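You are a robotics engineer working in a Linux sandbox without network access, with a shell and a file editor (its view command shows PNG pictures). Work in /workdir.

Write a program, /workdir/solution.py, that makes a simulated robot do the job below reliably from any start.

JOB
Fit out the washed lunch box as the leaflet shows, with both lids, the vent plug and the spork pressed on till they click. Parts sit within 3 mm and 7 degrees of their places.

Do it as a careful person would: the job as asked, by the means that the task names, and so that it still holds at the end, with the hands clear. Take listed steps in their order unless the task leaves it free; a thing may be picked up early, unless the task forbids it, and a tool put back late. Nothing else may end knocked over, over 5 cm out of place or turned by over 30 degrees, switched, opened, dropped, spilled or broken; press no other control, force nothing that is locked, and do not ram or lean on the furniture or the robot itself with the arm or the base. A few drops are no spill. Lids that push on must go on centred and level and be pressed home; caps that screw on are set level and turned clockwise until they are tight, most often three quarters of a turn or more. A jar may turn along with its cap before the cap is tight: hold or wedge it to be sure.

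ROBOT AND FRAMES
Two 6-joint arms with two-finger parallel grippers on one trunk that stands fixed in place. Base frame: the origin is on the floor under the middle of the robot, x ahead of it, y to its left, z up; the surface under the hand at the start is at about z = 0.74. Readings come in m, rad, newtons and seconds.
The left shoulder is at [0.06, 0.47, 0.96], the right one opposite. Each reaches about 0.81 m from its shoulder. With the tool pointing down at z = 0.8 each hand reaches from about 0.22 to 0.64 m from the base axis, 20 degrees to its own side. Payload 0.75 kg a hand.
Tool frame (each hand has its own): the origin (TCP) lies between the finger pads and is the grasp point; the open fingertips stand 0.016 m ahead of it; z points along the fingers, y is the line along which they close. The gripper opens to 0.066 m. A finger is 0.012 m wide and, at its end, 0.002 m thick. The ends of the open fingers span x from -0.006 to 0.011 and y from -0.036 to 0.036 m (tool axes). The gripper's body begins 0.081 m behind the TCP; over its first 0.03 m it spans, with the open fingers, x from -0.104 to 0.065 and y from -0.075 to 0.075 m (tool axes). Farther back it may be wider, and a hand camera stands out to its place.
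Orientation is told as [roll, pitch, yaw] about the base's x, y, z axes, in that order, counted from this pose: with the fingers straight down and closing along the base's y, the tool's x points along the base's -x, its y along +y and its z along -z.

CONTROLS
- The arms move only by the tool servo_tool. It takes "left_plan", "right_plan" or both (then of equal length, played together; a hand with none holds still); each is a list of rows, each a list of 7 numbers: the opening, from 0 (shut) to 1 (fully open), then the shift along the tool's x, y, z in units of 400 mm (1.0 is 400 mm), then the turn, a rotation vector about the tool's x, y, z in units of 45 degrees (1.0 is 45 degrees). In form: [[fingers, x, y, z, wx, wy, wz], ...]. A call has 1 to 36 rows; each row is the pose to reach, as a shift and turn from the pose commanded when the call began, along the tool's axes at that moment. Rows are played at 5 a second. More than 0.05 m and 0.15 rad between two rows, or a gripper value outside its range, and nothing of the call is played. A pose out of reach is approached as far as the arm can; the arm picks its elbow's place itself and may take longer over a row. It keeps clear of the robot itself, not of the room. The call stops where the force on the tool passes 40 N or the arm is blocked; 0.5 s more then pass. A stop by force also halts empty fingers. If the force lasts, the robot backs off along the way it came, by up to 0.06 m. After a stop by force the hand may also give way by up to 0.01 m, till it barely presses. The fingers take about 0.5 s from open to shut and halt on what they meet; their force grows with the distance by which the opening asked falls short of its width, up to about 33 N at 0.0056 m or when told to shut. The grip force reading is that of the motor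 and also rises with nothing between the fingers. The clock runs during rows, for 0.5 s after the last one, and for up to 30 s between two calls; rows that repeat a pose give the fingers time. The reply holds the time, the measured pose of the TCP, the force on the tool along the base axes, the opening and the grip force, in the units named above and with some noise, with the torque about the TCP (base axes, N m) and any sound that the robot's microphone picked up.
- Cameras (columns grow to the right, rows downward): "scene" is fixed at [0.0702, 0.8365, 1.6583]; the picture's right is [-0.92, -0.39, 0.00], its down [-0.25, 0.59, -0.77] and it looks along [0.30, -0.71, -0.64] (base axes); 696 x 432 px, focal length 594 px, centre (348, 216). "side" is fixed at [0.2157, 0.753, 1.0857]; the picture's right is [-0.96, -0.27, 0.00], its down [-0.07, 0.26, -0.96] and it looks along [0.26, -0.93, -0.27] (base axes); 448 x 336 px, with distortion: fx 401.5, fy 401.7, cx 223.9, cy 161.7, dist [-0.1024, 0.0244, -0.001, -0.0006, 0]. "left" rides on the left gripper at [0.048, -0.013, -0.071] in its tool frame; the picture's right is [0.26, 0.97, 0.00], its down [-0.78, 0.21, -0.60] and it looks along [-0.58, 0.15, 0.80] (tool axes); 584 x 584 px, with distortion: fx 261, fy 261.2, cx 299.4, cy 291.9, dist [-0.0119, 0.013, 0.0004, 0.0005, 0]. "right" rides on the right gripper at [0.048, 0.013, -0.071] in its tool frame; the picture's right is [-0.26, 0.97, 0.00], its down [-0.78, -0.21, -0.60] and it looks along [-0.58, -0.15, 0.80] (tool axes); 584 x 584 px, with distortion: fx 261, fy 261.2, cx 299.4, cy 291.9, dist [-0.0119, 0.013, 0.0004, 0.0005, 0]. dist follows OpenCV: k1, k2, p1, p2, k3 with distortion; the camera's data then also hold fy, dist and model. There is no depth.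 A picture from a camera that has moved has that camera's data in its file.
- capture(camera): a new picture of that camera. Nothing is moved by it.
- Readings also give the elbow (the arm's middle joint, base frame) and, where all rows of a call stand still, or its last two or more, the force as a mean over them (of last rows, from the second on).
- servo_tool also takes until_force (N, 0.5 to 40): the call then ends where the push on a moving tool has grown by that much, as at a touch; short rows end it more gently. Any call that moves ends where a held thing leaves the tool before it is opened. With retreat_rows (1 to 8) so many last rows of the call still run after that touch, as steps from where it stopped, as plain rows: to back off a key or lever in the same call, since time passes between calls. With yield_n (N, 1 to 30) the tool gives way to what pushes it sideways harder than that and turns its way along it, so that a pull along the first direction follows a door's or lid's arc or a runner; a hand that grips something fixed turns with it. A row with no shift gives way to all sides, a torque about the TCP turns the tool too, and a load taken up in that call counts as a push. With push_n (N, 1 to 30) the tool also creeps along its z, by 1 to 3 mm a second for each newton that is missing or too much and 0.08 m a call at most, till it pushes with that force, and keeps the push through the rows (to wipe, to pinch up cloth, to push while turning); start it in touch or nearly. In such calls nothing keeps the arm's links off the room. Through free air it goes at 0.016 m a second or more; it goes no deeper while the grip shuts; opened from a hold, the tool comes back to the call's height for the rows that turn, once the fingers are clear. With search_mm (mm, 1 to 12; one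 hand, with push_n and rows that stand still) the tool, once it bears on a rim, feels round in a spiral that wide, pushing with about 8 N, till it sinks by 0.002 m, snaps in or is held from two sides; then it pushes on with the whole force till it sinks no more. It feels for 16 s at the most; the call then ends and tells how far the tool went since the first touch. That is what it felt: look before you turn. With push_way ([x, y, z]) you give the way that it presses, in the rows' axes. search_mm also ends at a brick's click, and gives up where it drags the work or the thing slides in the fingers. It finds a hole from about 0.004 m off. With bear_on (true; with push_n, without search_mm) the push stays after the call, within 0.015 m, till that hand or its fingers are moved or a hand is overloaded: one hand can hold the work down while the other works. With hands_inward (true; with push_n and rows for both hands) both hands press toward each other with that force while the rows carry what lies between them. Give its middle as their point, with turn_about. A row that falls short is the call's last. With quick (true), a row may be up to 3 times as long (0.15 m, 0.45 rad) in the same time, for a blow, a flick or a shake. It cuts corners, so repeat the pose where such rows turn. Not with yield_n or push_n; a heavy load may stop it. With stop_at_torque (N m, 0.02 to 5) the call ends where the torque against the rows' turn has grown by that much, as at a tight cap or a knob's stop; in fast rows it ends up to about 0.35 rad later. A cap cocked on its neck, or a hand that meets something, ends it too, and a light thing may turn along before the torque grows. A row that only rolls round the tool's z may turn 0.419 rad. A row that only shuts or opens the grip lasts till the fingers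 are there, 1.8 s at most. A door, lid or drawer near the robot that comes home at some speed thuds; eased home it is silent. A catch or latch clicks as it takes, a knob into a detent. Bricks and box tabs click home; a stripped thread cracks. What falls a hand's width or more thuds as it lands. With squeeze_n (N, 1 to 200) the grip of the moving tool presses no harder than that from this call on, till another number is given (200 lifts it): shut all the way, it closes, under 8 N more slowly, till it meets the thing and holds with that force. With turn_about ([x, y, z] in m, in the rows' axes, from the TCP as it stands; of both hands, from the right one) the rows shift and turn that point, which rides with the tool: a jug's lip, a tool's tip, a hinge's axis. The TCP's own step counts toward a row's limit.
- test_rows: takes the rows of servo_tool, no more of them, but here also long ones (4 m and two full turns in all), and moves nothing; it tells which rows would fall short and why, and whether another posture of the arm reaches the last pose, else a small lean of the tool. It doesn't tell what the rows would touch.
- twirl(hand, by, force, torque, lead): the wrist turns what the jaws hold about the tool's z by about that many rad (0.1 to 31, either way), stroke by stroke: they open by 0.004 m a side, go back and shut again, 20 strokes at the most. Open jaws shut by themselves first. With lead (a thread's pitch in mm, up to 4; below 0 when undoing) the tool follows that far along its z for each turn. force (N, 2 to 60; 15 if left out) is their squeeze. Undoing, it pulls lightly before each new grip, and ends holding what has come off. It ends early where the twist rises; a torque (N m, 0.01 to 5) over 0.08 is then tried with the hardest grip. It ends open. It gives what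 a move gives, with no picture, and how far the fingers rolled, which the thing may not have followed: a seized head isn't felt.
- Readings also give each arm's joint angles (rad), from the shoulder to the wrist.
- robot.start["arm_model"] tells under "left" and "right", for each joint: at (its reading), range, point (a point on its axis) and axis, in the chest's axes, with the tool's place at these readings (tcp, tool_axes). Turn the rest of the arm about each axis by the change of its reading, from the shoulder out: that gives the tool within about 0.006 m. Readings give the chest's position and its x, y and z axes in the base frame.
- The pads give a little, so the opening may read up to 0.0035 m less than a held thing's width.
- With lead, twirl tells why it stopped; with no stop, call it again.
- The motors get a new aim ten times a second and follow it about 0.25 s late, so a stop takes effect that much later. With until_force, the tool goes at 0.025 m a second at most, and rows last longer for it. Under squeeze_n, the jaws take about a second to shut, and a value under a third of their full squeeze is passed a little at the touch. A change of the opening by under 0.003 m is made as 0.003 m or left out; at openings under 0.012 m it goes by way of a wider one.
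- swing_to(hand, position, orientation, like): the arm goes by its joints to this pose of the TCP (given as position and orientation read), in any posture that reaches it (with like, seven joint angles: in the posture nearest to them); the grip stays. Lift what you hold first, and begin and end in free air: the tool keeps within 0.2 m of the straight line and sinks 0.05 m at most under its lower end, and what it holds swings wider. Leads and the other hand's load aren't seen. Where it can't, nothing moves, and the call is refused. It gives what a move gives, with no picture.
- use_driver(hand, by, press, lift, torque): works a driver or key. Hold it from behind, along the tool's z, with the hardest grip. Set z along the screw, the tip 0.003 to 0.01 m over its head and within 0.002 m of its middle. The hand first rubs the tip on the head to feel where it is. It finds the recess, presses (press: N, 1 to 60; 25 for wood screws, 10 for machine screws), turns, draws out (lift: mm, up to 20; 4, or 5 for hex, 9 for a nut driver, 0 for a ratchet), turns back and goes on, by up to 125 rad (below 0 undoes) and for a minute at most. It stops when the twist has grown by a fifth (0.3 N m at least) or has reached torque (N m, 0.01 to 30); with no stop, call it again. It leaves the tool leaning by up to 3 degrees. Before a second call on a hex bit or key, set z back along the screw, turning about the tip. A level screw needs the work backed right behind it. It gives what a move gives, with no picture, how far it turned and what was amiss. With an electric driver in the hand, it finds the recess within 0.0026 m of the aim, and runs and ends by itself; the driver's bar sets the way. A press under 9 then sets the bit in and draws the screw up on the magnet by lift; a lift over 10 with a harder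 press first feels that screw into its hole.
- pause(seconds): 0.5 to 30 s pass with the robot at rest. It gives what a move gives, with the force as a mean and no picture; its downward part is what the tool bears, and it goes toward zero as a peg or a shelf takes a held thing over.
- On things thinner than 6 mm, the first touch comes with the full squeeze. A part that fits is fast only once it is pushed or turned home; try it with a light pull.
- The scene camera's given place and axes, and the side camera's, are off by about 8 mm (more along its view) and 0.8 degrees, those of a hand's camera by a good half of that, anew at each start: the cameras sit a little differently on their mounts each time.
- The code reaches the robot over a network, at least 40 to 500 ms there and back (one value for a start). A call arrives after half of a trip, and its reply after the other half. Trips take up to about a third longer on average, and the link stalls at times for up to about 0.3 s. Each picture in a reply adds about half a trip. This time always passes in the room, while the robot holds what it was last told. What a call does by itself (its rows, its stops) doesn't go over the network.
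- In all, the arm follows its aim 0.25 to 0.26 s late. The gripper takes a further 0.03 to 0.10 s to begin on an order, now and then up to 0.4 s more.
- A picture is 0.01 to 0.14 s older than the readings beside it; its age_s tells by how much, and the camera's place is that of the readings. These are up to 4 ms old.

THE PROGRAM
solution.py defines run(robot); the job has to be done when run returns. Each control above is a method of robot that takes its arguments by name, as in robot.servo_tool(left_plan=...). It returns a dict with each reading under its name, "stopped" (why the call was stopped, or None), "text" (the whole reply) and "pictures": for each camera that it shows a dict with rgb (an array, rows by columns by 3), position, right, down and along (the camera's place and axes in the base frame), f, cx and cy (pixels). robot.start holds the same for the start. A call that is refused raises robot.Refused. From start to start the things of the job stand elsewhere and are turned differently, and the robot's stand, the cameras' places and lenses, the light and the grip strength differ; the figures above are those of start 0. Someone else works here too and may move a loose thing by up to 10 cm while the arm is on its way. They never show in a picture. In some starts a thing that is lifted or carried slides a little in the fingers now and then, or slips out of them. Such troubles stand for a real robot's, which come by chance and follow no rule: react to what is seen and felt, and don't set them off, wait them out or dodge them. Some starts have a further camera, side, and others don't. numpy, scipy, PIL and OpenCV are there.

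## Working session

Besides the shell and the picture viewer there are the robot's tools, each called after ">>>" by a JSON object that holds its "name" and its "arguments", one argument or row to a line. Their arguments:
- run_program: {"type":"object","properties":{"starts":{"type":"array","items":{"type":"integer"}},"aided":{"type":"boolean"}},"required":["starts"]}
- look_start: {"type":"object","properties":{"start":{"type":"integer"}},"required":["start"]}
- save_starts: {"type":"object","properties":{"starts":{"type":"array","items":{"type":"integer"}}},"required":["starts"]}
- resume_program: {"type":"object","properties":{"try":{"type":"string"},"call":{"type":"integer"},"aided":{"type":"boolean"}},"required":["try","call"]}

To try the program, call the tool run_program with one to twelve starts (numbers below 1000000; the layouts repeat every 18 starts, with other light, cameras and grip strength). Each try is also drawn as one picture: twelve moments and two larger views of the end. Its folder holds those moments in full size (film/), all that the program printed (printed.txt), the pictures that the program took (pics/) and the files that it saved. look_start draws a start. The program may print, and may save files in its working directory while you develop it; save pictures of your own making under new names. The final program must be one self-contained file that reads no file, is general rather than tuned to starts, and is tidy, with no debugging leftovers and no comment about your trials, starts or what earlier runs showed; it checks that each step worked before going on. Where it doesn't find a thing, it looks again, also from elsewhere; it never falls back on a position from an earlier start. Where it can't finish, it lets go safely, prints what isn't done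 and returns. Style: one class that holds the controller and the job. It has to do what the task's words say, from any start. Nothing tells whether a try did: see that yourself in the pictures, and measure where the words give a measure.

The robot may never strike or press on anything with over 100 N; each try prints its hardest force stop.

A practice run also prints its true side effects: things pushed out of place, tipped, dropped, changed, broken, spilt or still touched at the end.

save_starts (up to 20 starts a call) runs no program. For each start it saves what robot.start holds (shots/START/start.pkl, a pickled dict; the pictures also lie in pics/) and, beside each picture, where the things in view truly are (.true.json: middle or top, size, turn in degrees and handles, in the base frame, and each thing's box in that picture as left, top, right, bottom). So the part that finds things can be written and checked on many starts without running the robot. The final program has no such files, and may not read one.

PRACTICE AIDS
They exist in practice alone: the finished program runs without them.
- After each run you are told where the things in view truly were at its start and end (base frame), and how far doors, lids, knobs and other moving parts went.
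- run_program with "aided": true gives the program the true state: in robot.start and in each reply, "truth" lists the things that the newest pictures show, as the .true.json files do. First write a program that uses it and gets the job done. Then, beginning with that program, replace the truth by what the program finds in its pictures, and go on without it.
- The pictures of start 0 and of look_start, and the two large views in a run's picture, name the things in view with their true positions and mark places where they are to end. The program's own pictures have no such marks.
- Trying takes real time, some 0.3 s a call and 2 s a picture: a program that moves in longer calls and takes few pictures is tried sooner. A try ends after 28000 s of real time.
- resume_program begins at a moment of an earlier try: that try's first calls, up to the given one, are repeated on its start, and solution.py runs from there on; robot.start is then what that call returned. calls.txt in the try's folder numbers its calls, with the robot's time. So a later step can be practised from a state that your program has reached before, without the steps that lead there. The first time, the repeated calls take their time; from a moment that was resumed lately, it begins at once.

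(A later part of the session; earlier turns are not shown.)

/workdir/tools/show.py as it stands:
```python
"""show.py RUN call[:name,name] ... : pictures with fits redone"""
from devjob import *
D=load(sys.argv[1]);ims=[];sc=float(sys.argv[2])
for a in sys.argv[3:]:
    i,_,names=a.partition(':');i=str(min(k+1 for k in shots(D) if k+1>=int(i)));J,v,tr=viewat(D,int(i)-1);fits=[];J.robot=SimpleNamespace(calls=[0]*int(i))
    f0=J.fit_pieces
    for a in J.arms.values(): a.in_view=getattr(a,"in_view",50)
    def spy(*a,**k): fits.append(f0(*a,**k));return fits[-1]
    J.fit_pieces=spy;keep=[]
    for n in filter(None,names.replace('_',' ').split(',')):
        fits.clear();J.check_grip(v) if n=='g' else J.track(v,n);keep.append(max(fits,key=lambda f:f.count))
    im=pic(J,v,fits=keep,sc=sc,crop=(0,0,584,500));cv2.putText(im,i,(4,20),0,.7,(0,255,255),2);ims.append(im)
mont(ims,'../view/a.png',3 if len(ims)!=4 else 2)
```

>>> {"name": "run_program", "arguments": {
  "starts": [133,134,135,136,137,138,139,140,141,142,143,144]
}}

```text
start 133: the program ran to its end; ended at 800 s after 528 calls; force stops 0; side effects: none; picture: runs/090_start133/film.png
truly, at the start (base frame, m): lunch box middle [0.449, -0.064, 0.77], turned -154.0 degrees; dressing pot middle [0.414, 0.33, 0.76], turned -147.0 degrees; long divider middle [0.622, 0.126, 0.774], turned -82.0 degrees; short divider middle [0.582, 0.121, 0.774], turned -82.0 degrees; ice pack middle [0.383, 0.158, 0.751], turned -148.0 degrees; dressing pot lid middle [0.605, 0.001, 0.746], turned -23.0 degrees; lunch box lid middle [0.537, -0.305, 0.757], turned -38.0 degrees; vent plug middle [0.401, 0.074, 0.75], turned -95.0 degrees; spork middle [0.343, -0.31, 0.757], turned -95.0 degrees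; juice jug middle [0.37, 0.557, 0.774], turned -90.0 degrees; juicer motor base middle [0.48, 0.775, 0.779], turned -90.0 degrees; dust cover middle [0.545, 0.575, 0.778], turned -90.0 degrees; spork rest middle [0.343, -0.305, 0.746], turned -95.0 degrees; drive spindle middle [0.365, 0.93, 0.788], turned -90.0 degrees; spindle holder middle [0.365, 0.93, 0.75], turned -90.0 degrees; pulp strainer middle [0.51, 1.0, 0.755], turned -90.0 degrees
truly, at the end (base frame, m): lunch box middle [0.353, -0.023, 0.77], turned -180.0 degrees; dressing pot middle [0.304, 0.006, 0.764], turned 155.0 degrees; long divider middle [0.343, -0.023, 0.768], turned -90.0 degrees; short divider middle [0.303, -0.023, 0.768], turned 0.0 degrees; ice pack middle [0.396, -0.024, 0.755], turned -180.0 degrees; dressing pot lid middle [0.304, 0.006, 0.782], turned 87.0 degrees; lunch box lid middle [0.353, -0.023, 0.811], turned -180.0 degrees; vent plug middle [0.353, -0.059, 0.814], turned -105.0 degrees; spork middle [0.353, 0.013, 0.81], turned -180.0 degrees; juice jug middle [0.37, 0.557, 0.774], turned -90.0 degrees; dust cover middle [0.545, 0.575, 0.778], turned -90.0 degrees; spork rest middle [0.343, -0.305, 0.746], turned -95.0 degrees; juicer motor base middle [0.48, 0.775, 0.779], turned -90.0 degrees
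The lunch box is fitted out.

start 134: the program ran to its end; ended at 808 s after 615 calls; force stops 0; side effects: none; picture: runs/090_start134/film.png
truly, at the start (base frame, m): lunch box middle [0.497, -0.088, 0.77], turned -91.0 degrees; dressing pot middle [0.547, 0.231, 0.76], turned -55.0 degrees; long divider middle [0.627, 0.089, 0.774], turned -101.0 degrees; short divider middle [0.586, 0.097, 0.774], turned -101.0 degrees; ice pack middle [0.36, 0.187, 0.751], turned 155.0 degrees; dressing pot lid middle [0.356, -0.1, 0.746], turned -95.0 degrees; lunch box lid middle [0.568, -0.355, 0.757], turned 84.0 degrees; vent plug middle [0.386, 0.026, 0.75], turned -163.0 degrees; spork middle [0.333, -0.221, 0.757], turned -104.0 degrees; spork rest middle [0.334, -0.216, 0.746], turned -104.0 degrees; peg rack middle [0.608, 0.093, 0.755], turned -101.0 degrees
truly, at the end (base frame, m): lunch box middle [0.369, 0.016, 0.77], turned -166.0 degrees; dressing pot middle [0.315, 0.032, 0.764], turned -103.0 degrees; long divider middle [0.359, 0.013, 0.768], turned -76.0 degrees; short divider middle [0.321, 0.004, 0.768], turned 14.0 degrees; ice pack middle [0.411, 0.025, 0.755], turned -166.0 degrees; dressing pot lid middle [0.315, 0.032, 0.782], turned -75.0 degrees; lunch box lid middle [0.369, 0.016, 0.811], turned -166.0 degrees; vent plug middle [0.378, -0.019, 0.814], turned -173.0 degrees; spork middle [0.361, 0.05, 0.81], turned -166.0 degrees; juice jug middle [0.37, 0.507, 0.774], turned -90.0 degrees; dust cover middle [0.545, 0.525, 0.778], turned -90.0 degrees; juicer motor base middle [0.48, 0.725, 0.779], turned -90.0 degrees; spork rest middle [0.334, -0.216, 0.746], turned -104.0 degrees
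The lunch box is fitted out.

start 135: the program ran to its end; ended at 1064 s after 599 calls; force stops 0; side effects: none; picture: runs/090_start135/film.png
truly, at the start (base frame, m): lunch box middle [0.534, -0.117, 0.77], turned 108.0 degrees; dressing pot middle [0.287, 0.053, 0.76], turned -167.0 degrees; long divider middle [0.561, 0.163, 0.774], turned -100.0 degrees; short divider middle [0.521, 0.17, 0.774], turned -100.0 degrees; ice pack middle [0.437, 0.318, 0.751], turned 79.0 degrees; dressing pot lid middle [0.438, 0.069, 0.746], turned 35.0 degrees; lunch box lid middle [0.505, -0.392, 0.757], turned -172.0 degrees; vent plug middle [0.348, 0.009, 0.75], turned -65.0 degrees; spork middle [0.342, -0.241, 0.757], turned -93.0 degrees; spork rest middle [0.342, -0.236, 0.746], turned -93.0 degrees; peg rack middle [0.543, 0.166, 0.755], turned -100.0 degrees
truly, at the end (base frame, m): lunch box middle [0.326, 0.022, 0.77], turned 89.0 degrees; dressing pot middle [0.356, 0.071, 0.764], turned -86.0 degrees; long divider middle [0.326, 0.033, 0.768], turned 179.0 degrees; short divider middle [0.327, 0.072, 0.768], turned -91.0 degrees; ice pack middle [0.325, -0.019, 0.755], turned 89.0 degrees; dressing pot lid middle [0.356, 0.071, 0.782], turned 50.0 degrees; lunch box lid middle [0.326, 0.022, 0.811], turned 89.0 degrees; vent plug middle [0.29, 0.023, 0.814], turned -109.0 degrees; spork middle [0.362, 0.022, 0.81], turned 89.0 degrees; juice jug middle [0.37, 0.556, 0.774], turned -90.0 degrees; dust cover middle [0.545, 0.575, 0.778], turned -90.0 degrees; spork rest middle [0.342, -0.236, 0.746], turned -93.0 degrees; peg rack middle [0.541, 0.167, 0.755], turned -100.0 degrees
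The lunch box is fitted out.

start 136: the program ran to its end; ended at 988 s after 600 calls; force stops 0; side effects: none; picture: runs/090_start136/film.png
truly, at the start (base frame, m): lunch box middle [0.509, -0.091, 0.77], turned -179.0 degrees; dressing pot middle [0.318, 0.125, 0.76], turned 62.0 degrees; long divider middle [0.577, 0.12, 0.774], turned -104.0 degrees; short divider middle [0.537, 0.129, 0.774], turned -104.0 degrees; ice pack middle [0.428, 0.322, 0.751], turned 163.0 degrees; dressing pot lid middle [0.329, 0.021, 0.746], turned -21.0 degrees; lunch box lid middle [0.481, -0.3, 0.757], turned -88.0 degrees; vent plug middle [0.36, -0.051, 0.75], turned -153.0 degrees; spork middle [0.326, -0.249, 0.757], turned -78.0 degrees; spork rest middle [0.325, -0.244, 0.746], turned -78.0 degrees; peg rack middle [0.559, 0.124, 0.755], turned -104.0 degrees
truly, at the end (base frame, m): lunch box middle [0.376, 0.012, 0.77], turned -151.0 degrees; dressing pot middle [0.319, 0.014, 0.764], turned 48.0 degrees; long divider middle [0.367, 0.007, 0.768], turned -61.0 degrees; short divider middle [0.333, -0.012, 0.768], turned -151.0 degrees; ice pack middle [0.413, 0.033, 0.755], turned -150.0 degrees; dressing pot lid middle [0.319, 0.014, 0.782], turned -26.0 degrees; lunch box lid middle [0.376, 0.012, 0.811], turned -151.0 degrees; vent plug middle [0.394, -0.019, 0.814], turned -179.0 degrees; spork middle [0.359, 0.044, 0.81], turned -150.0 degrees; juice jug middle [0.37, 0.556, 0.774], turned -90.0 degrees; dust cover middle [0.545, 0.575, 0.778], turned -90.0 degrees; spork rest middle [0.325, -0.244, 0.746], turned -78.0 degrees
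The lunch box is fitted out.

start 137: the program ran to its end; ended at 758 s after 601 calls; force stops 0; side effects: none; picture: runs/090_start137/film.png
truly, at the start (base frame, m): lunch box middle [0.454, -0.072, 0.77], turned -85.0 degrees; dressing pot middle [0.332, -0.114, 0.76], turned 94.0 degrees; long divider middle [0.587, 0.125, 0.774], turned -93.0 degrees; short divider middle [0.546, 0.127, 0.774], turned -93.0 degrees; ice pack middle [0.469, 0.274, 0.751], turned 145.0 degrees; dressing pot lid middle [0.303, -0.017, 0.746], turned 175.0 degrees; lunch box lid middle [0.519, -0.356, 0.757], turned 103.0 degrees; vent plug middle [0.485, -0.201, 0.75], turned -23.0 degrees; spork middle [0.351, -0.24, 0.757], turned -94.0 degrees; spork rest middle [0.352, -0.235, 0.746], turned -94.0 degrees; peg rack middle [0.568, 0.126, 0.755], turned -93.0 degrees
truly, at the end (base frame, m): lunch box middle [0.335, 0.036, 0.77], turned 90.0 degrees; dressing pot middle [0.364, 0.086, 0.764], turned 77.0 degrees; long divider middle [0.334, 0.047, 0.768], turned -180.0 degrees; short divider middle [0.335, 0.085, 0.768], turned -90.0 degrees; ice pack middle [0.336, -0.006, 0.755], turned 90.0 degrees; dressing pot lid middle [0.364, 0.086, 0.782], turned 170.0 degrees; lunch box lid middle [0.335, 0.036, 0.811], turned 90.0 degrees; vent plug middle [0.299, 0.036, 0.814], turned 42.0 degrees; spork middle [0.371, 0.037, 0.81], turned 90.0 degrees; juice jug middle [0.37, 0.557, 0.774], turned -90.0 degrees; dust cover middle [0.545, 0.575, 0.778], turned -90.0 degrees; spork rest middle [0.352, -0.235, 0.746], turned -94.0 degrees
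Setback: the pot lid does not lie as expected
The lunch box is fitted out.

start 138: the program ran to its end; ended at 717 s after 586 calls; force stops 0; side effects: none; picture: runs/090_start138/film.png
truly, at the start (base frame, m): lunch box middle [0.422, -0.107, 0.77], turned 175.0 degrees; dressing pot middle [0.558, 0.024, 0.76], turned 113.0 degrees; long divider middle [0.456, 0.06, 0.774], turned -90.0 degrees; short divider middle [0.415, 0.06, 0.774], turned -90.0 degrees; ice pack middle [0.475, 0.194, 0.751], turned -23.0 degrees; dressing pot lid middle [0.336, 0.211, 0.746], turned -113.0 degrees; lunch box lid middle [0.627, -0.385, 0.757], turned 146.0 degrees; vent plug middle [0.308, -0.269, 0.75], turned -107.0 degrees; spork middle [0.414, -0.262, 0.757], turned -67.0 degrees; peg rack middle [0.437, 0.06, 0.755], turned -90.0 degrees; spork rest middle [0.412, -0.257, 0.746], turned -67.0 degrees; leaflet middle [0.785, -0.013, 0.873], turned -99.0 degrees
truly, at the end (base frame, m): lunch box middle [0.37, -0.074, 0.77], turned 165.0 degrees; dressing pot middle [0.329, -0.034, 0.764], turned 52.0 degrees; long divider middle [0.359, -0.071, 0.768], turned -105.0 degrees; short divider middle [0.322, -0.061, 0.768], turned -14.0 degrees; ice pack middle [0.41, -0.084, 0.755], turned -15.0 degrees; dressing pot lid middle [0.329, -0.034, 0.782], turned -174.0 degrees; lunch box lid middle [0.37, -0.074, 0.811], turned 165.0 degrees; vent plug middle [0.36, -0.109, 0.814], turned -73.0 degrees; spork middle [0.379, -0.04, 0.81], turned 165.0 degrees; spork rest middle [0.412, -0.257, 0.746], turned -67.0 degrees
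The lunch box is fitted out.

start 139: the program ran to its end; ended at 924 s after 611 calls; force stops 0; side effects: none; picture: runs/090_start139/film.png
truly, at the start (base frame, m): lunch box middle [0.527, -0.129, 0.77], turned -85.0 degrees; dressing pot middle [0.307, -0.156, 0.76], turned 178.0 degrees; long divider middle [0.451, 0.134, 0.774], turned -71.0 degrees; short divider middle [0.412, 0.12, 0.774], turned -71.0 degrees; ice pack middle [0.364, -0.024, 0.751], turned -110.0 degrees; dressing pot lid middle [0.606, 0.048, 0.746], turned -38.0 degrees; lunch box lid middle [0.638, -0.382, 0.757], turned 9.0 degrees; vent plug middle [0.339, -0.102, 0.75], turned -150.0 degrees; spork middle [0.408, -0.198, 0.757], turned -93.0 degrees; peg rack middle [0.433, 0.128, 0.755], turned -71.0 degrees; spork rest middle [0.408, -0.193, 0.746], turned -93.0 degrees
truly, at the end (base frame, m): lunch box middle [0.367, 0.001, 0.77], turned 120.0 degrees; dressing pot middle [0.368, 0.058, 0.764], turned 149.0 degrees; long divider middle [0.362, 0.01, 0.768], turned -150.0 degrees; short divider middle [0.342, 0.044, 0.768], turned -61.0 degrees; ice pack middle [0.388, -0.036, 0.755], turned -61.0 degrees; dressing pot lid middle [0.368, 0.058, 0.782], turned -34.0 degrees; lunch box lid middle [0.367, 0.001, 0.811], turned 119.0 degrees; vent plug middle [0.335, -0.017, 0.814], turned -166.0 degrees; spork middle [0.398, 0.018, 0.81], turned 119.0 degrees; spork rest middle [0.408, -0.193, 0.746], turned -93.0 degrees; peg rack middle [0.435, 0.128, 0.755], turned -71.0 degrees
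The lunch box is fitted out.

start 140: the program ran to its end; ended at 616 s after 496 calls; force stops 0; side effects: none; picture: runs/090_start140/film.png
truly, at the start (base frame, m): lunch box middle [0.462, -0.1, 0.77], turned -16.0 degrees; dressing pot middle [0.478, 0.089, 0.76], turned 50.0 degrees; long divider middle [0.605, 0.164, 0.774], turned -79.0 degrees; short divider middle [0.565, 0.156, 0.774], turned -79.0 degrees; ice pack middle [0.401, 0.184, 0.751], turned -96.0 degrees; dressing pot lid middle [0.439, 0.275, 0.746], turned -173.0 degrees; lunch box lid middle [0.544, -0.324, 0.757], turned 38.0 degrees; vent plug middle [0.343, -0.406, 0.75], turned -113.0 degrees; spork middle [0.378, -0.29, 0.757], turned -107.0 degrees; spork rest middle [0.379, -0.285, 0.746], turned -107.0 degrees
truly, at the end (base frame, m): lunch box middle [0.329, 0.031, 0.77], turned 90.0 degrees; dressing pot middle [0.358, 0.08, 0.764], turned 76.0 degrees; long divider middle [0.33, 0.042, 0.768], turned -180.0 degrees; short divider middle [0.329, 0.081, 0.768], turned -90.0 degrees; ice pack middle [0.329, -0.011, 0.755], turned -90.0 degrees; dressing pot lid middle [0.358, 0.08, 0.782], turned -160.0 degrees; lunch box lid middle [0.329, 0.031, 0.811], turned 90.0 degrees; vent plug middle [0.293, 0.031, 0.814], turned -31.0 degrees; spork middle [0.365, 0.031, 0.81], turned 89.0 degrees; juice jug middle [0.37, 0.556, 0.774], turned -90.0 degrees; spork rest middle [0.379, -0.285, 0.746], turned -107.0 degrees
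The lunch box is fitted out.

start 141: the program ran to its end; ended at 728 s after 527 calls; force stops 0; side effects: none; picture: runs/090_start141/film.png
truly, at the start (base frame, m): lunch box middle [0.409, -0.071, 0.77], turned 153.0 degrees; dressing pot middle [0.335, 0.323, 0.76], turned 24.0 degrees; long divider middle [0.545, 0.168, 0.774], turned -65.0 degrees; short divider middle [0.507, 0.151, 0.774], turned -65.0 degrees; ice pack middle [0.297, 0.123, 0.751], turned 9.0 degrees; dressing pot lid middle [0.391, 0.14, 0.746], turned -150.0 degrees; lunch box lid middle [0.475, -0.352, 0.757], turned 96.0 degrees; vent plug middle [0.611, -0.098, 0.75], turned -93.0 degrees; spork middle [0.299, -0.267, 0.757], turned -92.0 degrees; spork rest middle [0.299, -0.262, 0.746], turned -92.0 degrees; peg rack middle [0.527, 0.16, 0.755], turned -65.0 degrees
truly, at the end (base frame, m): lunch box middle [0.369, 0.007, 0.77], turned -166.0 degrees; dressing pot middle [0.315, 0.022, 0.764], turned -31.0 degrees; long divider middle [0.359, 0.004, 0.768], turned -76.0 degrees; short divider middle [0.321, -0.006, 0.768], turned 14.0 degrees; ice pack middle [0.41, 0.017, 0.755], turned 15.0 degrees; dressing pot lid middle [0.315, 0.022, 0.782], turned -173.0 degrees; lunch box lid middle [0.369, 0.007, 0.811], turned -166.0 degrees; vent plug middle [0.378, -0.029, 0.814], turned -96.0 degrees; spork middle [0.36, 0.041, 0.81], turned -166.0 degrees; juice jug middle [0.37, 0.556, 0.774], turned -90.0 degrees; dust cover middle [0.545, 0.575, 0.778], turned -90.0 degrees; spork rest middle [0.299, -0.262, 0.746], turned -92.0 degrees; juicer motor base middle [0.48, 0.775, 0.779], turned -90.0 degrees; peg rack middle [0.526, 0.16, 0.755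], turned -66.0 degrees
Setback: the box does not lie as expected
The lunch box is fitted out.

start 142: the program ran to its end; ended at 759 s after 603 calls; force stops 0; side effects: none; picture: runs/090_start142/film.png
truly, at the start (base frame, m): lunch box middle [0.534, -0.066, 0.77], turned 154.0 degrees; dressing pot middle [0.407, 0.131, 0.76], turned 169.0 degrees; long divider middle [0.576, 0.122, 0.774], turned -92.0 degrees; short divider middle [0.535, 0.124, 0.774], turned -92.0 degrees; ice pack middle [0.497, 0.307, 0.751], turned 86.0 degrees; dressing pot lid middle [0.365, 0.016, 0.746], turned -19.0 degrees; lunch box lid middle [0.628, -0.361, 0.757], turned -172.0 degrees; vent plug middle [0.561, -0.208, 0.75], turned -180.0 degrees; spork middle [0.337, -0.176, 0.757], turned -104.0 degrees; spork rest middle [0.338, -0.171, 0.746], turned -104.0 degrees; peg rack middle [0.557, 0.123, 0.755], turned -92.0 degrees
truly, at the end (base frame, m): lunch box middle [0.323, 0.036, 0.77], turned -89.0 degrees; dressing pot middle [0.296, -0.014, 0.764], turned -148.0 degrees; long divider middle [0.324, 0.025, 0.768], turned 1.0 degrees; short divider middle [0.325, -0.015, 0.768], turned -89.0 degrees; ice pack middle [0.323, 0.077, 0.755], turned 91.0 degrees; dressing pot lid middle [0.296, -0.014, 0.782], turned 46.0 degrees; lunch box lid middle [0.323, 0.036, 0.811], turned -89.0 degrees; vent plug middle [0.359, 0.036, 0.814], turned -122.0 degrees; spork middle [0.287, 0.035, 0.81], turned -89.0 degrees; juice jug middle [0.37, 0.557, 0.774], turned -90.0 degrees; dust cover middle [0.545, 0.575, 0.778], turned -90.0 degrees; spork rest middle [0.338, -0.171, 0.746], turned -104.0 degrees
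Setback: the lid does not lie as expected
The lunch box is fitted out.

start 143: the program ran to its end; ended at 1372 s after 802 calls; force stops 0; side effects: none; picture: runs/090_start143/film.png
truly, at the start (base frame, m): lunch box middle [0.55, -0.173, 0.77], turned 3.0 degrees; dressing pot middle [0.554, 0.025, 0.76], turned -167.0 degrees; long divider middle [0.558, 0.138, 0.774], turned -104.0 degrees; short divider middle [0.518, 0.148, 0.774], turned -104.0 degrees; ice pack middle [0.418, 0.218, 0.751], turned 13.0 degrees; dressing pot lid middle [0.397, 0.025, 0.746], turned 94.0 degrees; lunch box lid middle [0.636, -0.424, 0.757], turned 27.0 degrees; vent plug middle [0.432, -0.037, 0.75], turned -34.0 degrees; spork middle [0.356, -0.246, 0.757], turned -83.0 degrees; spork rest middle [0.356, -0.242, 0.746], turned -83.0 degrees; juice jug middle [0.42, 0.506, 0.774], turned -90.0 degrees; juicer motor base middle [0.53, 0.725, 0.779], turned -90.0 degrees; drive spindle middle [0.415, 0.88, 0.788], turned -90.0 degrees; spindle holder middle [0.415, 0.88, 0.75], turned -90.0 degrees; dust cover middle [0.595, 0.525, 0.778], turned -90.0 degrees; pulp strainer middle [0.56, 0.95, 0.755], turned -90.0 degrees
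truly, at the end (base frame, m): lunch box middle [0.365, 0.042, 0.77], turned 94.0 degrees; dressing pot middle [0.391, 0.092, 0.764], turned -158.0 degrees; long divider middle [0.364, 0.052, 0.768], turned -176.0 degrees; short divider middle [0.362, 0.09, 0.768], turned -86.0 degrees; ice pack middle [0.368, -0.001, 0.755], turned 94.0 degrees; dressing pot lid middle [0.391, 0.092, 0.782], turned -158.0 degrees; lunch box lid middle [0.365, 0.042, 0.811], turned 94.0 degrees; vent plug middle [0.329, 0.039, 0.814], turned -1.0 degrees; spork middle [0.401, 0.044, 0.81], turned 94.0 degrees; juice jug middle [0.42, 0.506, 0.774], turned -90.0 degrees; dust cover middle [0.595, 0.525, 0.778], turned -90.0 degrees; spork rest middle [0.356, -0.241, 0.746], turned -83.0 degrees; juicer motor base middle [0.53, 0.725, 0.779], turned -90.0 degrees
Setback: the long divider does not go into its place
The lunch box is fitted out.

start 144: the program ran to its end; ended at 890 s after 597 calls; force stops 0; side effects: none; picture: runs/090_start144/film.png
truly, at the start (base frame, m): lunch box middle [0.516, -0.016, 0.77], turned 173.0 degrees; dressing pot middle [0.368, 0.209, 0.76], turned 2.0 degrees; long divider middle [0.586, 0.152, 0.774], turned -70.0 degrees; short divider middle [0.547, 0.138, 0.774], turned -70.0 degrees; ice pack middle [0.449, 0.242, 0.751], turned -24.0 degrees; dressing pot lid middle [0.331, 0.022, 0.746], turned 104.0 degrees; lunch box lid middle [0.523, -0.385, 0.757], turned 26.0 degrees; vent plug middle [0.507, -0.121, 0.75], turned -131.0 degrees; spork middle [0.313, -0.211, 0.757], turned -102.0 degrees; spork rest middle [0.314, -0.206, 0.746], turned -102.0 degrees; peg rack middle [0.568, 0.145, 0.755],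 turned -70.0 degrees
truly, at the end (base frame, m): lunch box middle [0.331, 0.021, 0.77], turned 90.0 degrees; dressing pot middle [0.36, 0.07, 0.764], turned 43.0 degrees; long divider middle [0.331, 0.031, 0.768], turned 180.0 degrees; short divider middle [0.331, 0.07, 0.768], turned -90.0 degrees; ice pack middle [0.331, -0.022, 0.755], turned 90.0 degrees; dressing pot lid middle [0.36, 0.07, 0.782], turned 139.0 degrees; lunch box lid middle [0.331, 0.021, 0.811], turned 90.0 degrees; vent plug middle [0.295, 0.021, 0.814], turned -74.0 degrees; spork middle [0.367, 0.02, 0.81], turned 90.0 degrees; juice jug middle [0.37, 0.557, 0.774], turned -90.0 degrees; dust cover middle [0.545, 0.575, 0.778], turned -90.0 degrees; spork rest middle [0.314, -0.206, 0.746], turned -102.0 degrees; juicer motor base middle [0.48, 0.775, 0.779], turned -90.0 degrees
The lunch box is fitted out.
```

```bash
cd /workdir/runs; sed -n '/===== long divider/,/MARK long/p' 090_start143/full.txt | grep -v "lowered\|  press\|other" | cut -c1-150 | head -64; grep "sunk\|=====\|Setback" 090_start143/full.txt | cut -c1-120
```

```text
[295] ===== long divider left 5.92 15.0
[299] track long divider 152 0.88 [ 0.2 -0.8 -0.6  0.  -0.1 -0.1] [0.2 0.1 0.5 0.2 0.3 0.1] -0.06 
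[299] flip 318.76
[300]     down [ 0.3 -1.6 -0.2 -0.1  0.1 -0.5] [0.1, 0.0, 1.7]
[301]     down [ 0.3 -2.2 -1.2 -0.4  0.  -0.5] [-0.9, 0.2, 1.9]
[307] closed 8.0 [ 1.2  0.  -2.6] -0.17 33.1
[309] grip long divider 95 0.95 [ 0.8  0.  -0.5  0.2  0.1  0.1] 0.01 
[311] grip long divider 74 0.73 [ 0.1 -0.  -0.1  0.1  0.2 -0. ] 0.07 
[311] track box 216 0.99 [-0.1  0.2 -0.2  0.   0.1 -0.1] [0.1 0.1 0.3 0.2 0.3 0.1] 0.06 
[313]     down [ -1.    1.2 -14.8   0.2   0.3  -0.4] [0.7, 0.2, 1.2]
[314]     down [-0.9  0.8 -6.3  0.2  0.4 -0.3] [1.5, 0.2, 0.1]
[315]     down [-0.  -0.1 -1.8 -0.1  0.1 -0.1] [-0.4, 0.9, 2.2]
[316] grip long divider 65 0.64 [ 0.1 -0.  -0.2  0.1  0.1 -0. ] -0.03 
[316] track box 237 0.99 [-0.1  0.1  0.3  0.2 -0.1 -0. ] [0.1 0.1 0.2 0.1 0.1 0. ] 0.01 
[316] line up 64.0 [-0.1 -0.1 -1.5  0.1  0.3 -0.1]
[317]     down [-0.9  0.6 -9.3  0.2  0.6 -0.1] [0.8, -0.2, 0.8]
[318]     down [-1.1  0.6 -6.2  0.2  0.6 -0. ] [-0.3, -0.9, 1.3]
[319]     down [-0.6 -0.2 -3.3  0.1  0.6 -0.1] [0.3, -0.7, 0.5]
[320]     down [-0.6 -0.1  0.3  0.1  0.5  0. ] [-0.1, -1.0, 0.6]
[321] grip long divider 64 0.63 [ 0.1  0.  -0.2  0.1  0.2 -0.1] 0.01 
[321] track box 149 0.99 [ 0.5  0.4  0.  -0.  -0.1  0. ] [0.1 0.2 0.2 0.2 0.2 0.1] 0.01 
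[323] grip long divider 68 0.67 [ 0.1 -0.  -0.1  0.4  0.  -0.1] 0.04 
[323] track box 219 0.99 [-0.4 -0.5 -0.1 -0.1  0.3  0. ] [0.1 0.1 0.2 0.1 0.2 0.1] 0.07 
[328]     down [ -0.7   1.5 -18.7  -0.1   0.5   0.2] [1.1, 0.0, 1.1]
[329]     down [  1.    1.7 -15.8   0.    0.2  -0.1] [0.6, -1.1, 1.6]
[330]     down [  1.    1.4 -11.   -0.1   0.1  -0.1] [-0.4, 1.0, 3.1]
[331]     down [  1.    1.7 -11.    0.    0.    0.2] [0.4, 0.4, 6.3]
[332]     down [-0.4  1.  -9.   0.3  0.1  0.2] [1.0, -0.2, 5.9]
[333]     down [-0.8  1.  -7.7  0.3  0.2 -0.1] [-2.0, 2.9, 8.6]
[333] sunk 37.88 [-0.7  1.  37.7  0.3  0.2  0.1]
[333] BLOCKED
[336]     down [-0.3  0.5 -6.3 -0.2  0.2 -0.2] [0.2, -1.2, 1.4]
[337]     down [ 0.1 -0.3 -2.  -0.2  0.1 -0.3] [-1.8, 2.0, 0.7]
[338] grip long divider 47 0.46 [-0.5 -0.1 -0.1  0.3 -0.  -0.3] 0.05 
[338] track box 230 0.99 [ 0.4  1.3  0.1  0.1 -0.2  0.1] [0.1 0.1 0.2 0.1 0.1 0. ] 0.03 
[338] line up 64.0 [-1.2  0.  -1.8 -0.   0.3 -0.3]
[341]     down [ -2.2   0.9 -11.    0.2   0.5   0. ] [-0.4, -0.5, 1.1]
[342]     down [-0.1  0.8 -6.1  0.2  0.1  0. ] [1.0, -0.9, 1.2]
[343]     down [-0.2  1.1 -3.3  0.2 -0.  -0.1] [0.6, -0.4, 0.8]
[344]     down [-0.   0.7 -0.1  0.2 -0.   0. ] [1.5, -0.6, 1.5]
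[345] grip long divider 48 0.47 [-0.5 -0.1 -0.1  0.2  0.  -0.3] -0.09 
[345] track box 164 0.99 [-0.  -0.  -0.1 -0.1 -0.  -0. ] [0.1 0.1 0.2 0.2 0.2 0.1] 0.04 
[347] grip long divider 47 0.46 [-0.4 -0.2 -0.1  0.3  0.  -0.3] 0.12 
[347] track box 206 0.99 [ 0.2 -0.3 -0.1 -0.   0.1  0.1] [0.1 0.1 0.2 0.1 0.2 0.1] 0.07 
[352]     down [ -1.1   1.  -17.1   0.3   0.7  -0.1] [1.3, -0.9, 1.5]
[353]     down [ -1.2   1.4 -12.3   0.3   0.7  -0.2] [1.7, -1.0, 1.8]
[354]     down [-1.1  1.6 -9.5  0.3  0.7 -0.2] [0.6, -0.3, 1.2]
[355]     down [-1.4  1.6 -7.9  0.4  0.6 -0.3] [-0.4, 4.0, 3.7]
[356]     down [-1.3  1.6 -7.7  0.5  0.5 -0.2] [2.2, -1.0, 6.3]
[356] sunk 38.26 [-1.2  1.6 37.7  0.5  0.5  0.2]
[356] BLOCKED
[359]     down [ 0.3  0.2 -5.6 -0.   0.1 -0.2] [-0.3, 0.1, 0.8]
[360]     down [ 0.1  0.2 -1.9 -0.   0.1 -0.3] [0.4, -1.4, 0.5]
[361] grip long divider 48 0.47 [-0.5 -0.1 -0.1  0.1  0.  -0.2] -0.01 
[361] track box 239 0.99 [-0.6  1.3  0.4  0.1 -0.2 -0.1] [0.1 0.1 0.2 0.1 0.1 0. ] 0.05 
[361] line up 64.0 [-1.2 -0.4 -1.5  0.2  0.2 -0.4]
[365]     down [ -2.4   1.4 -10.1   0.6   0.3  -0.2] [1.2, -1.2, 1.9]
[366]     down [-1.5  0.2 -5.7  0.4  0.3 -0.1] [0.8, 0.0, 1.6]
[367]     down [-1.4  0.3 -1.4  0.2  0.1 -0. ] [-0.1, 0.8, 1.6]
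[369]     down [-1.6  2.  -1.9  0.6  0.3 -0.1] [0.2, 0.7, 0.9]
[371]     down [-0.3  0.8 -0.6  0.2  0.1  0.1] [-0.5, 0.7, 1.5]
[372] grip long divider 50 0.49 [-0.5 -0.1 -0.1  0.   0.1 -0.2] -0.02 
[372] track box 180 0.99 [-0.   0.1 -0.5  0.   0.1 -0.1] [0.1 0.1 0.2 0.1 0.1 0. ] 0.0 
[374] grip long divider 47 0.47 [-0.6 -0.2 -0.1  0.2  0.  -0.2] 0.13 
[54] ===== aside pot lid left 0.69 [540. 290. 740.] 0.0 180.0
[92] ===== aside plug right 0.09 [ 540. -310.  740.] 0.0 175.0
[167] ===== aside pot left 3.99 [340. 210. 740.] 0.0 150.0
[197] ===== pot left 1.0 0.0
[237] sunk 1.29 [ 1.  -0.7  1.2  0.1  0.1  0. ]
[245] ===== pot lid left 0.89 0.0
[284] sunk 1.15 [ 1.1  0.6  1.1 -0.1  0.2  0.1]
[295] ===== long divider left 5.92 15.0
[333] sunk 37.88 [-0.7  1.  37.7  0.3  0.2  0.1]
[356] sunk 38.26 [-1.2  1.6 37.7  0.5  0.5  0.2]
[381] sunk 36.63 [ 0.3  1.2 36.5  0.  -0.1  0.1]
[410] sunk 32.63 [-0.6  1.5 32.2 -0.1  0.4 -0.2]
[441] sunk 30.3 [-2.   2.5 29.6  0.4  0.7  0.1]
[469] sunk 30.41 [-0.7  2.2 30.1  0.1  0.3 -0.1]
Setback: the long divider does not go into its place
[495] ===== long divider left 7.47 -15.0
[532] sunk 9.74 [ 0.3 -0.6  9.4 -0.3  0.4 -0.1]
[540] ===== short divider left 2.78 -5.0
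[588] sunk 15.19 [ 0.6  0.4 14.7  0.7 -0.6 -0.3]
[596] ===== ice pack left 1.9 -5.0
[634] sunk -1.85 [-0.1  0.3 -2.2 -0.2 -0.5  0.1]
[647] ===== lid right 3.69 -30.0
[689] sunk 1.7 [ 2.  -1.4  0.7 -0.4 -0.3 -0.1]
[713] ===== plug right 0.4 -10.0
[743] sunk 3.84 [ 1.1 -0.7  3.7 -0.2 -0.7 -0. ]
[754] ===== spork right 2.87 -15.0
[786] sunk 1.22 [ 1.  -0.6  0.7 -0.1 -0.4 -0.1]
```

```bash
cd /workdir/tools; python show.py 090_start143 .75 309:g 316:g,box 323:g,box 338:g,box 347:g,box 523:g,box > /dev/null
```

```text
(no output)
```

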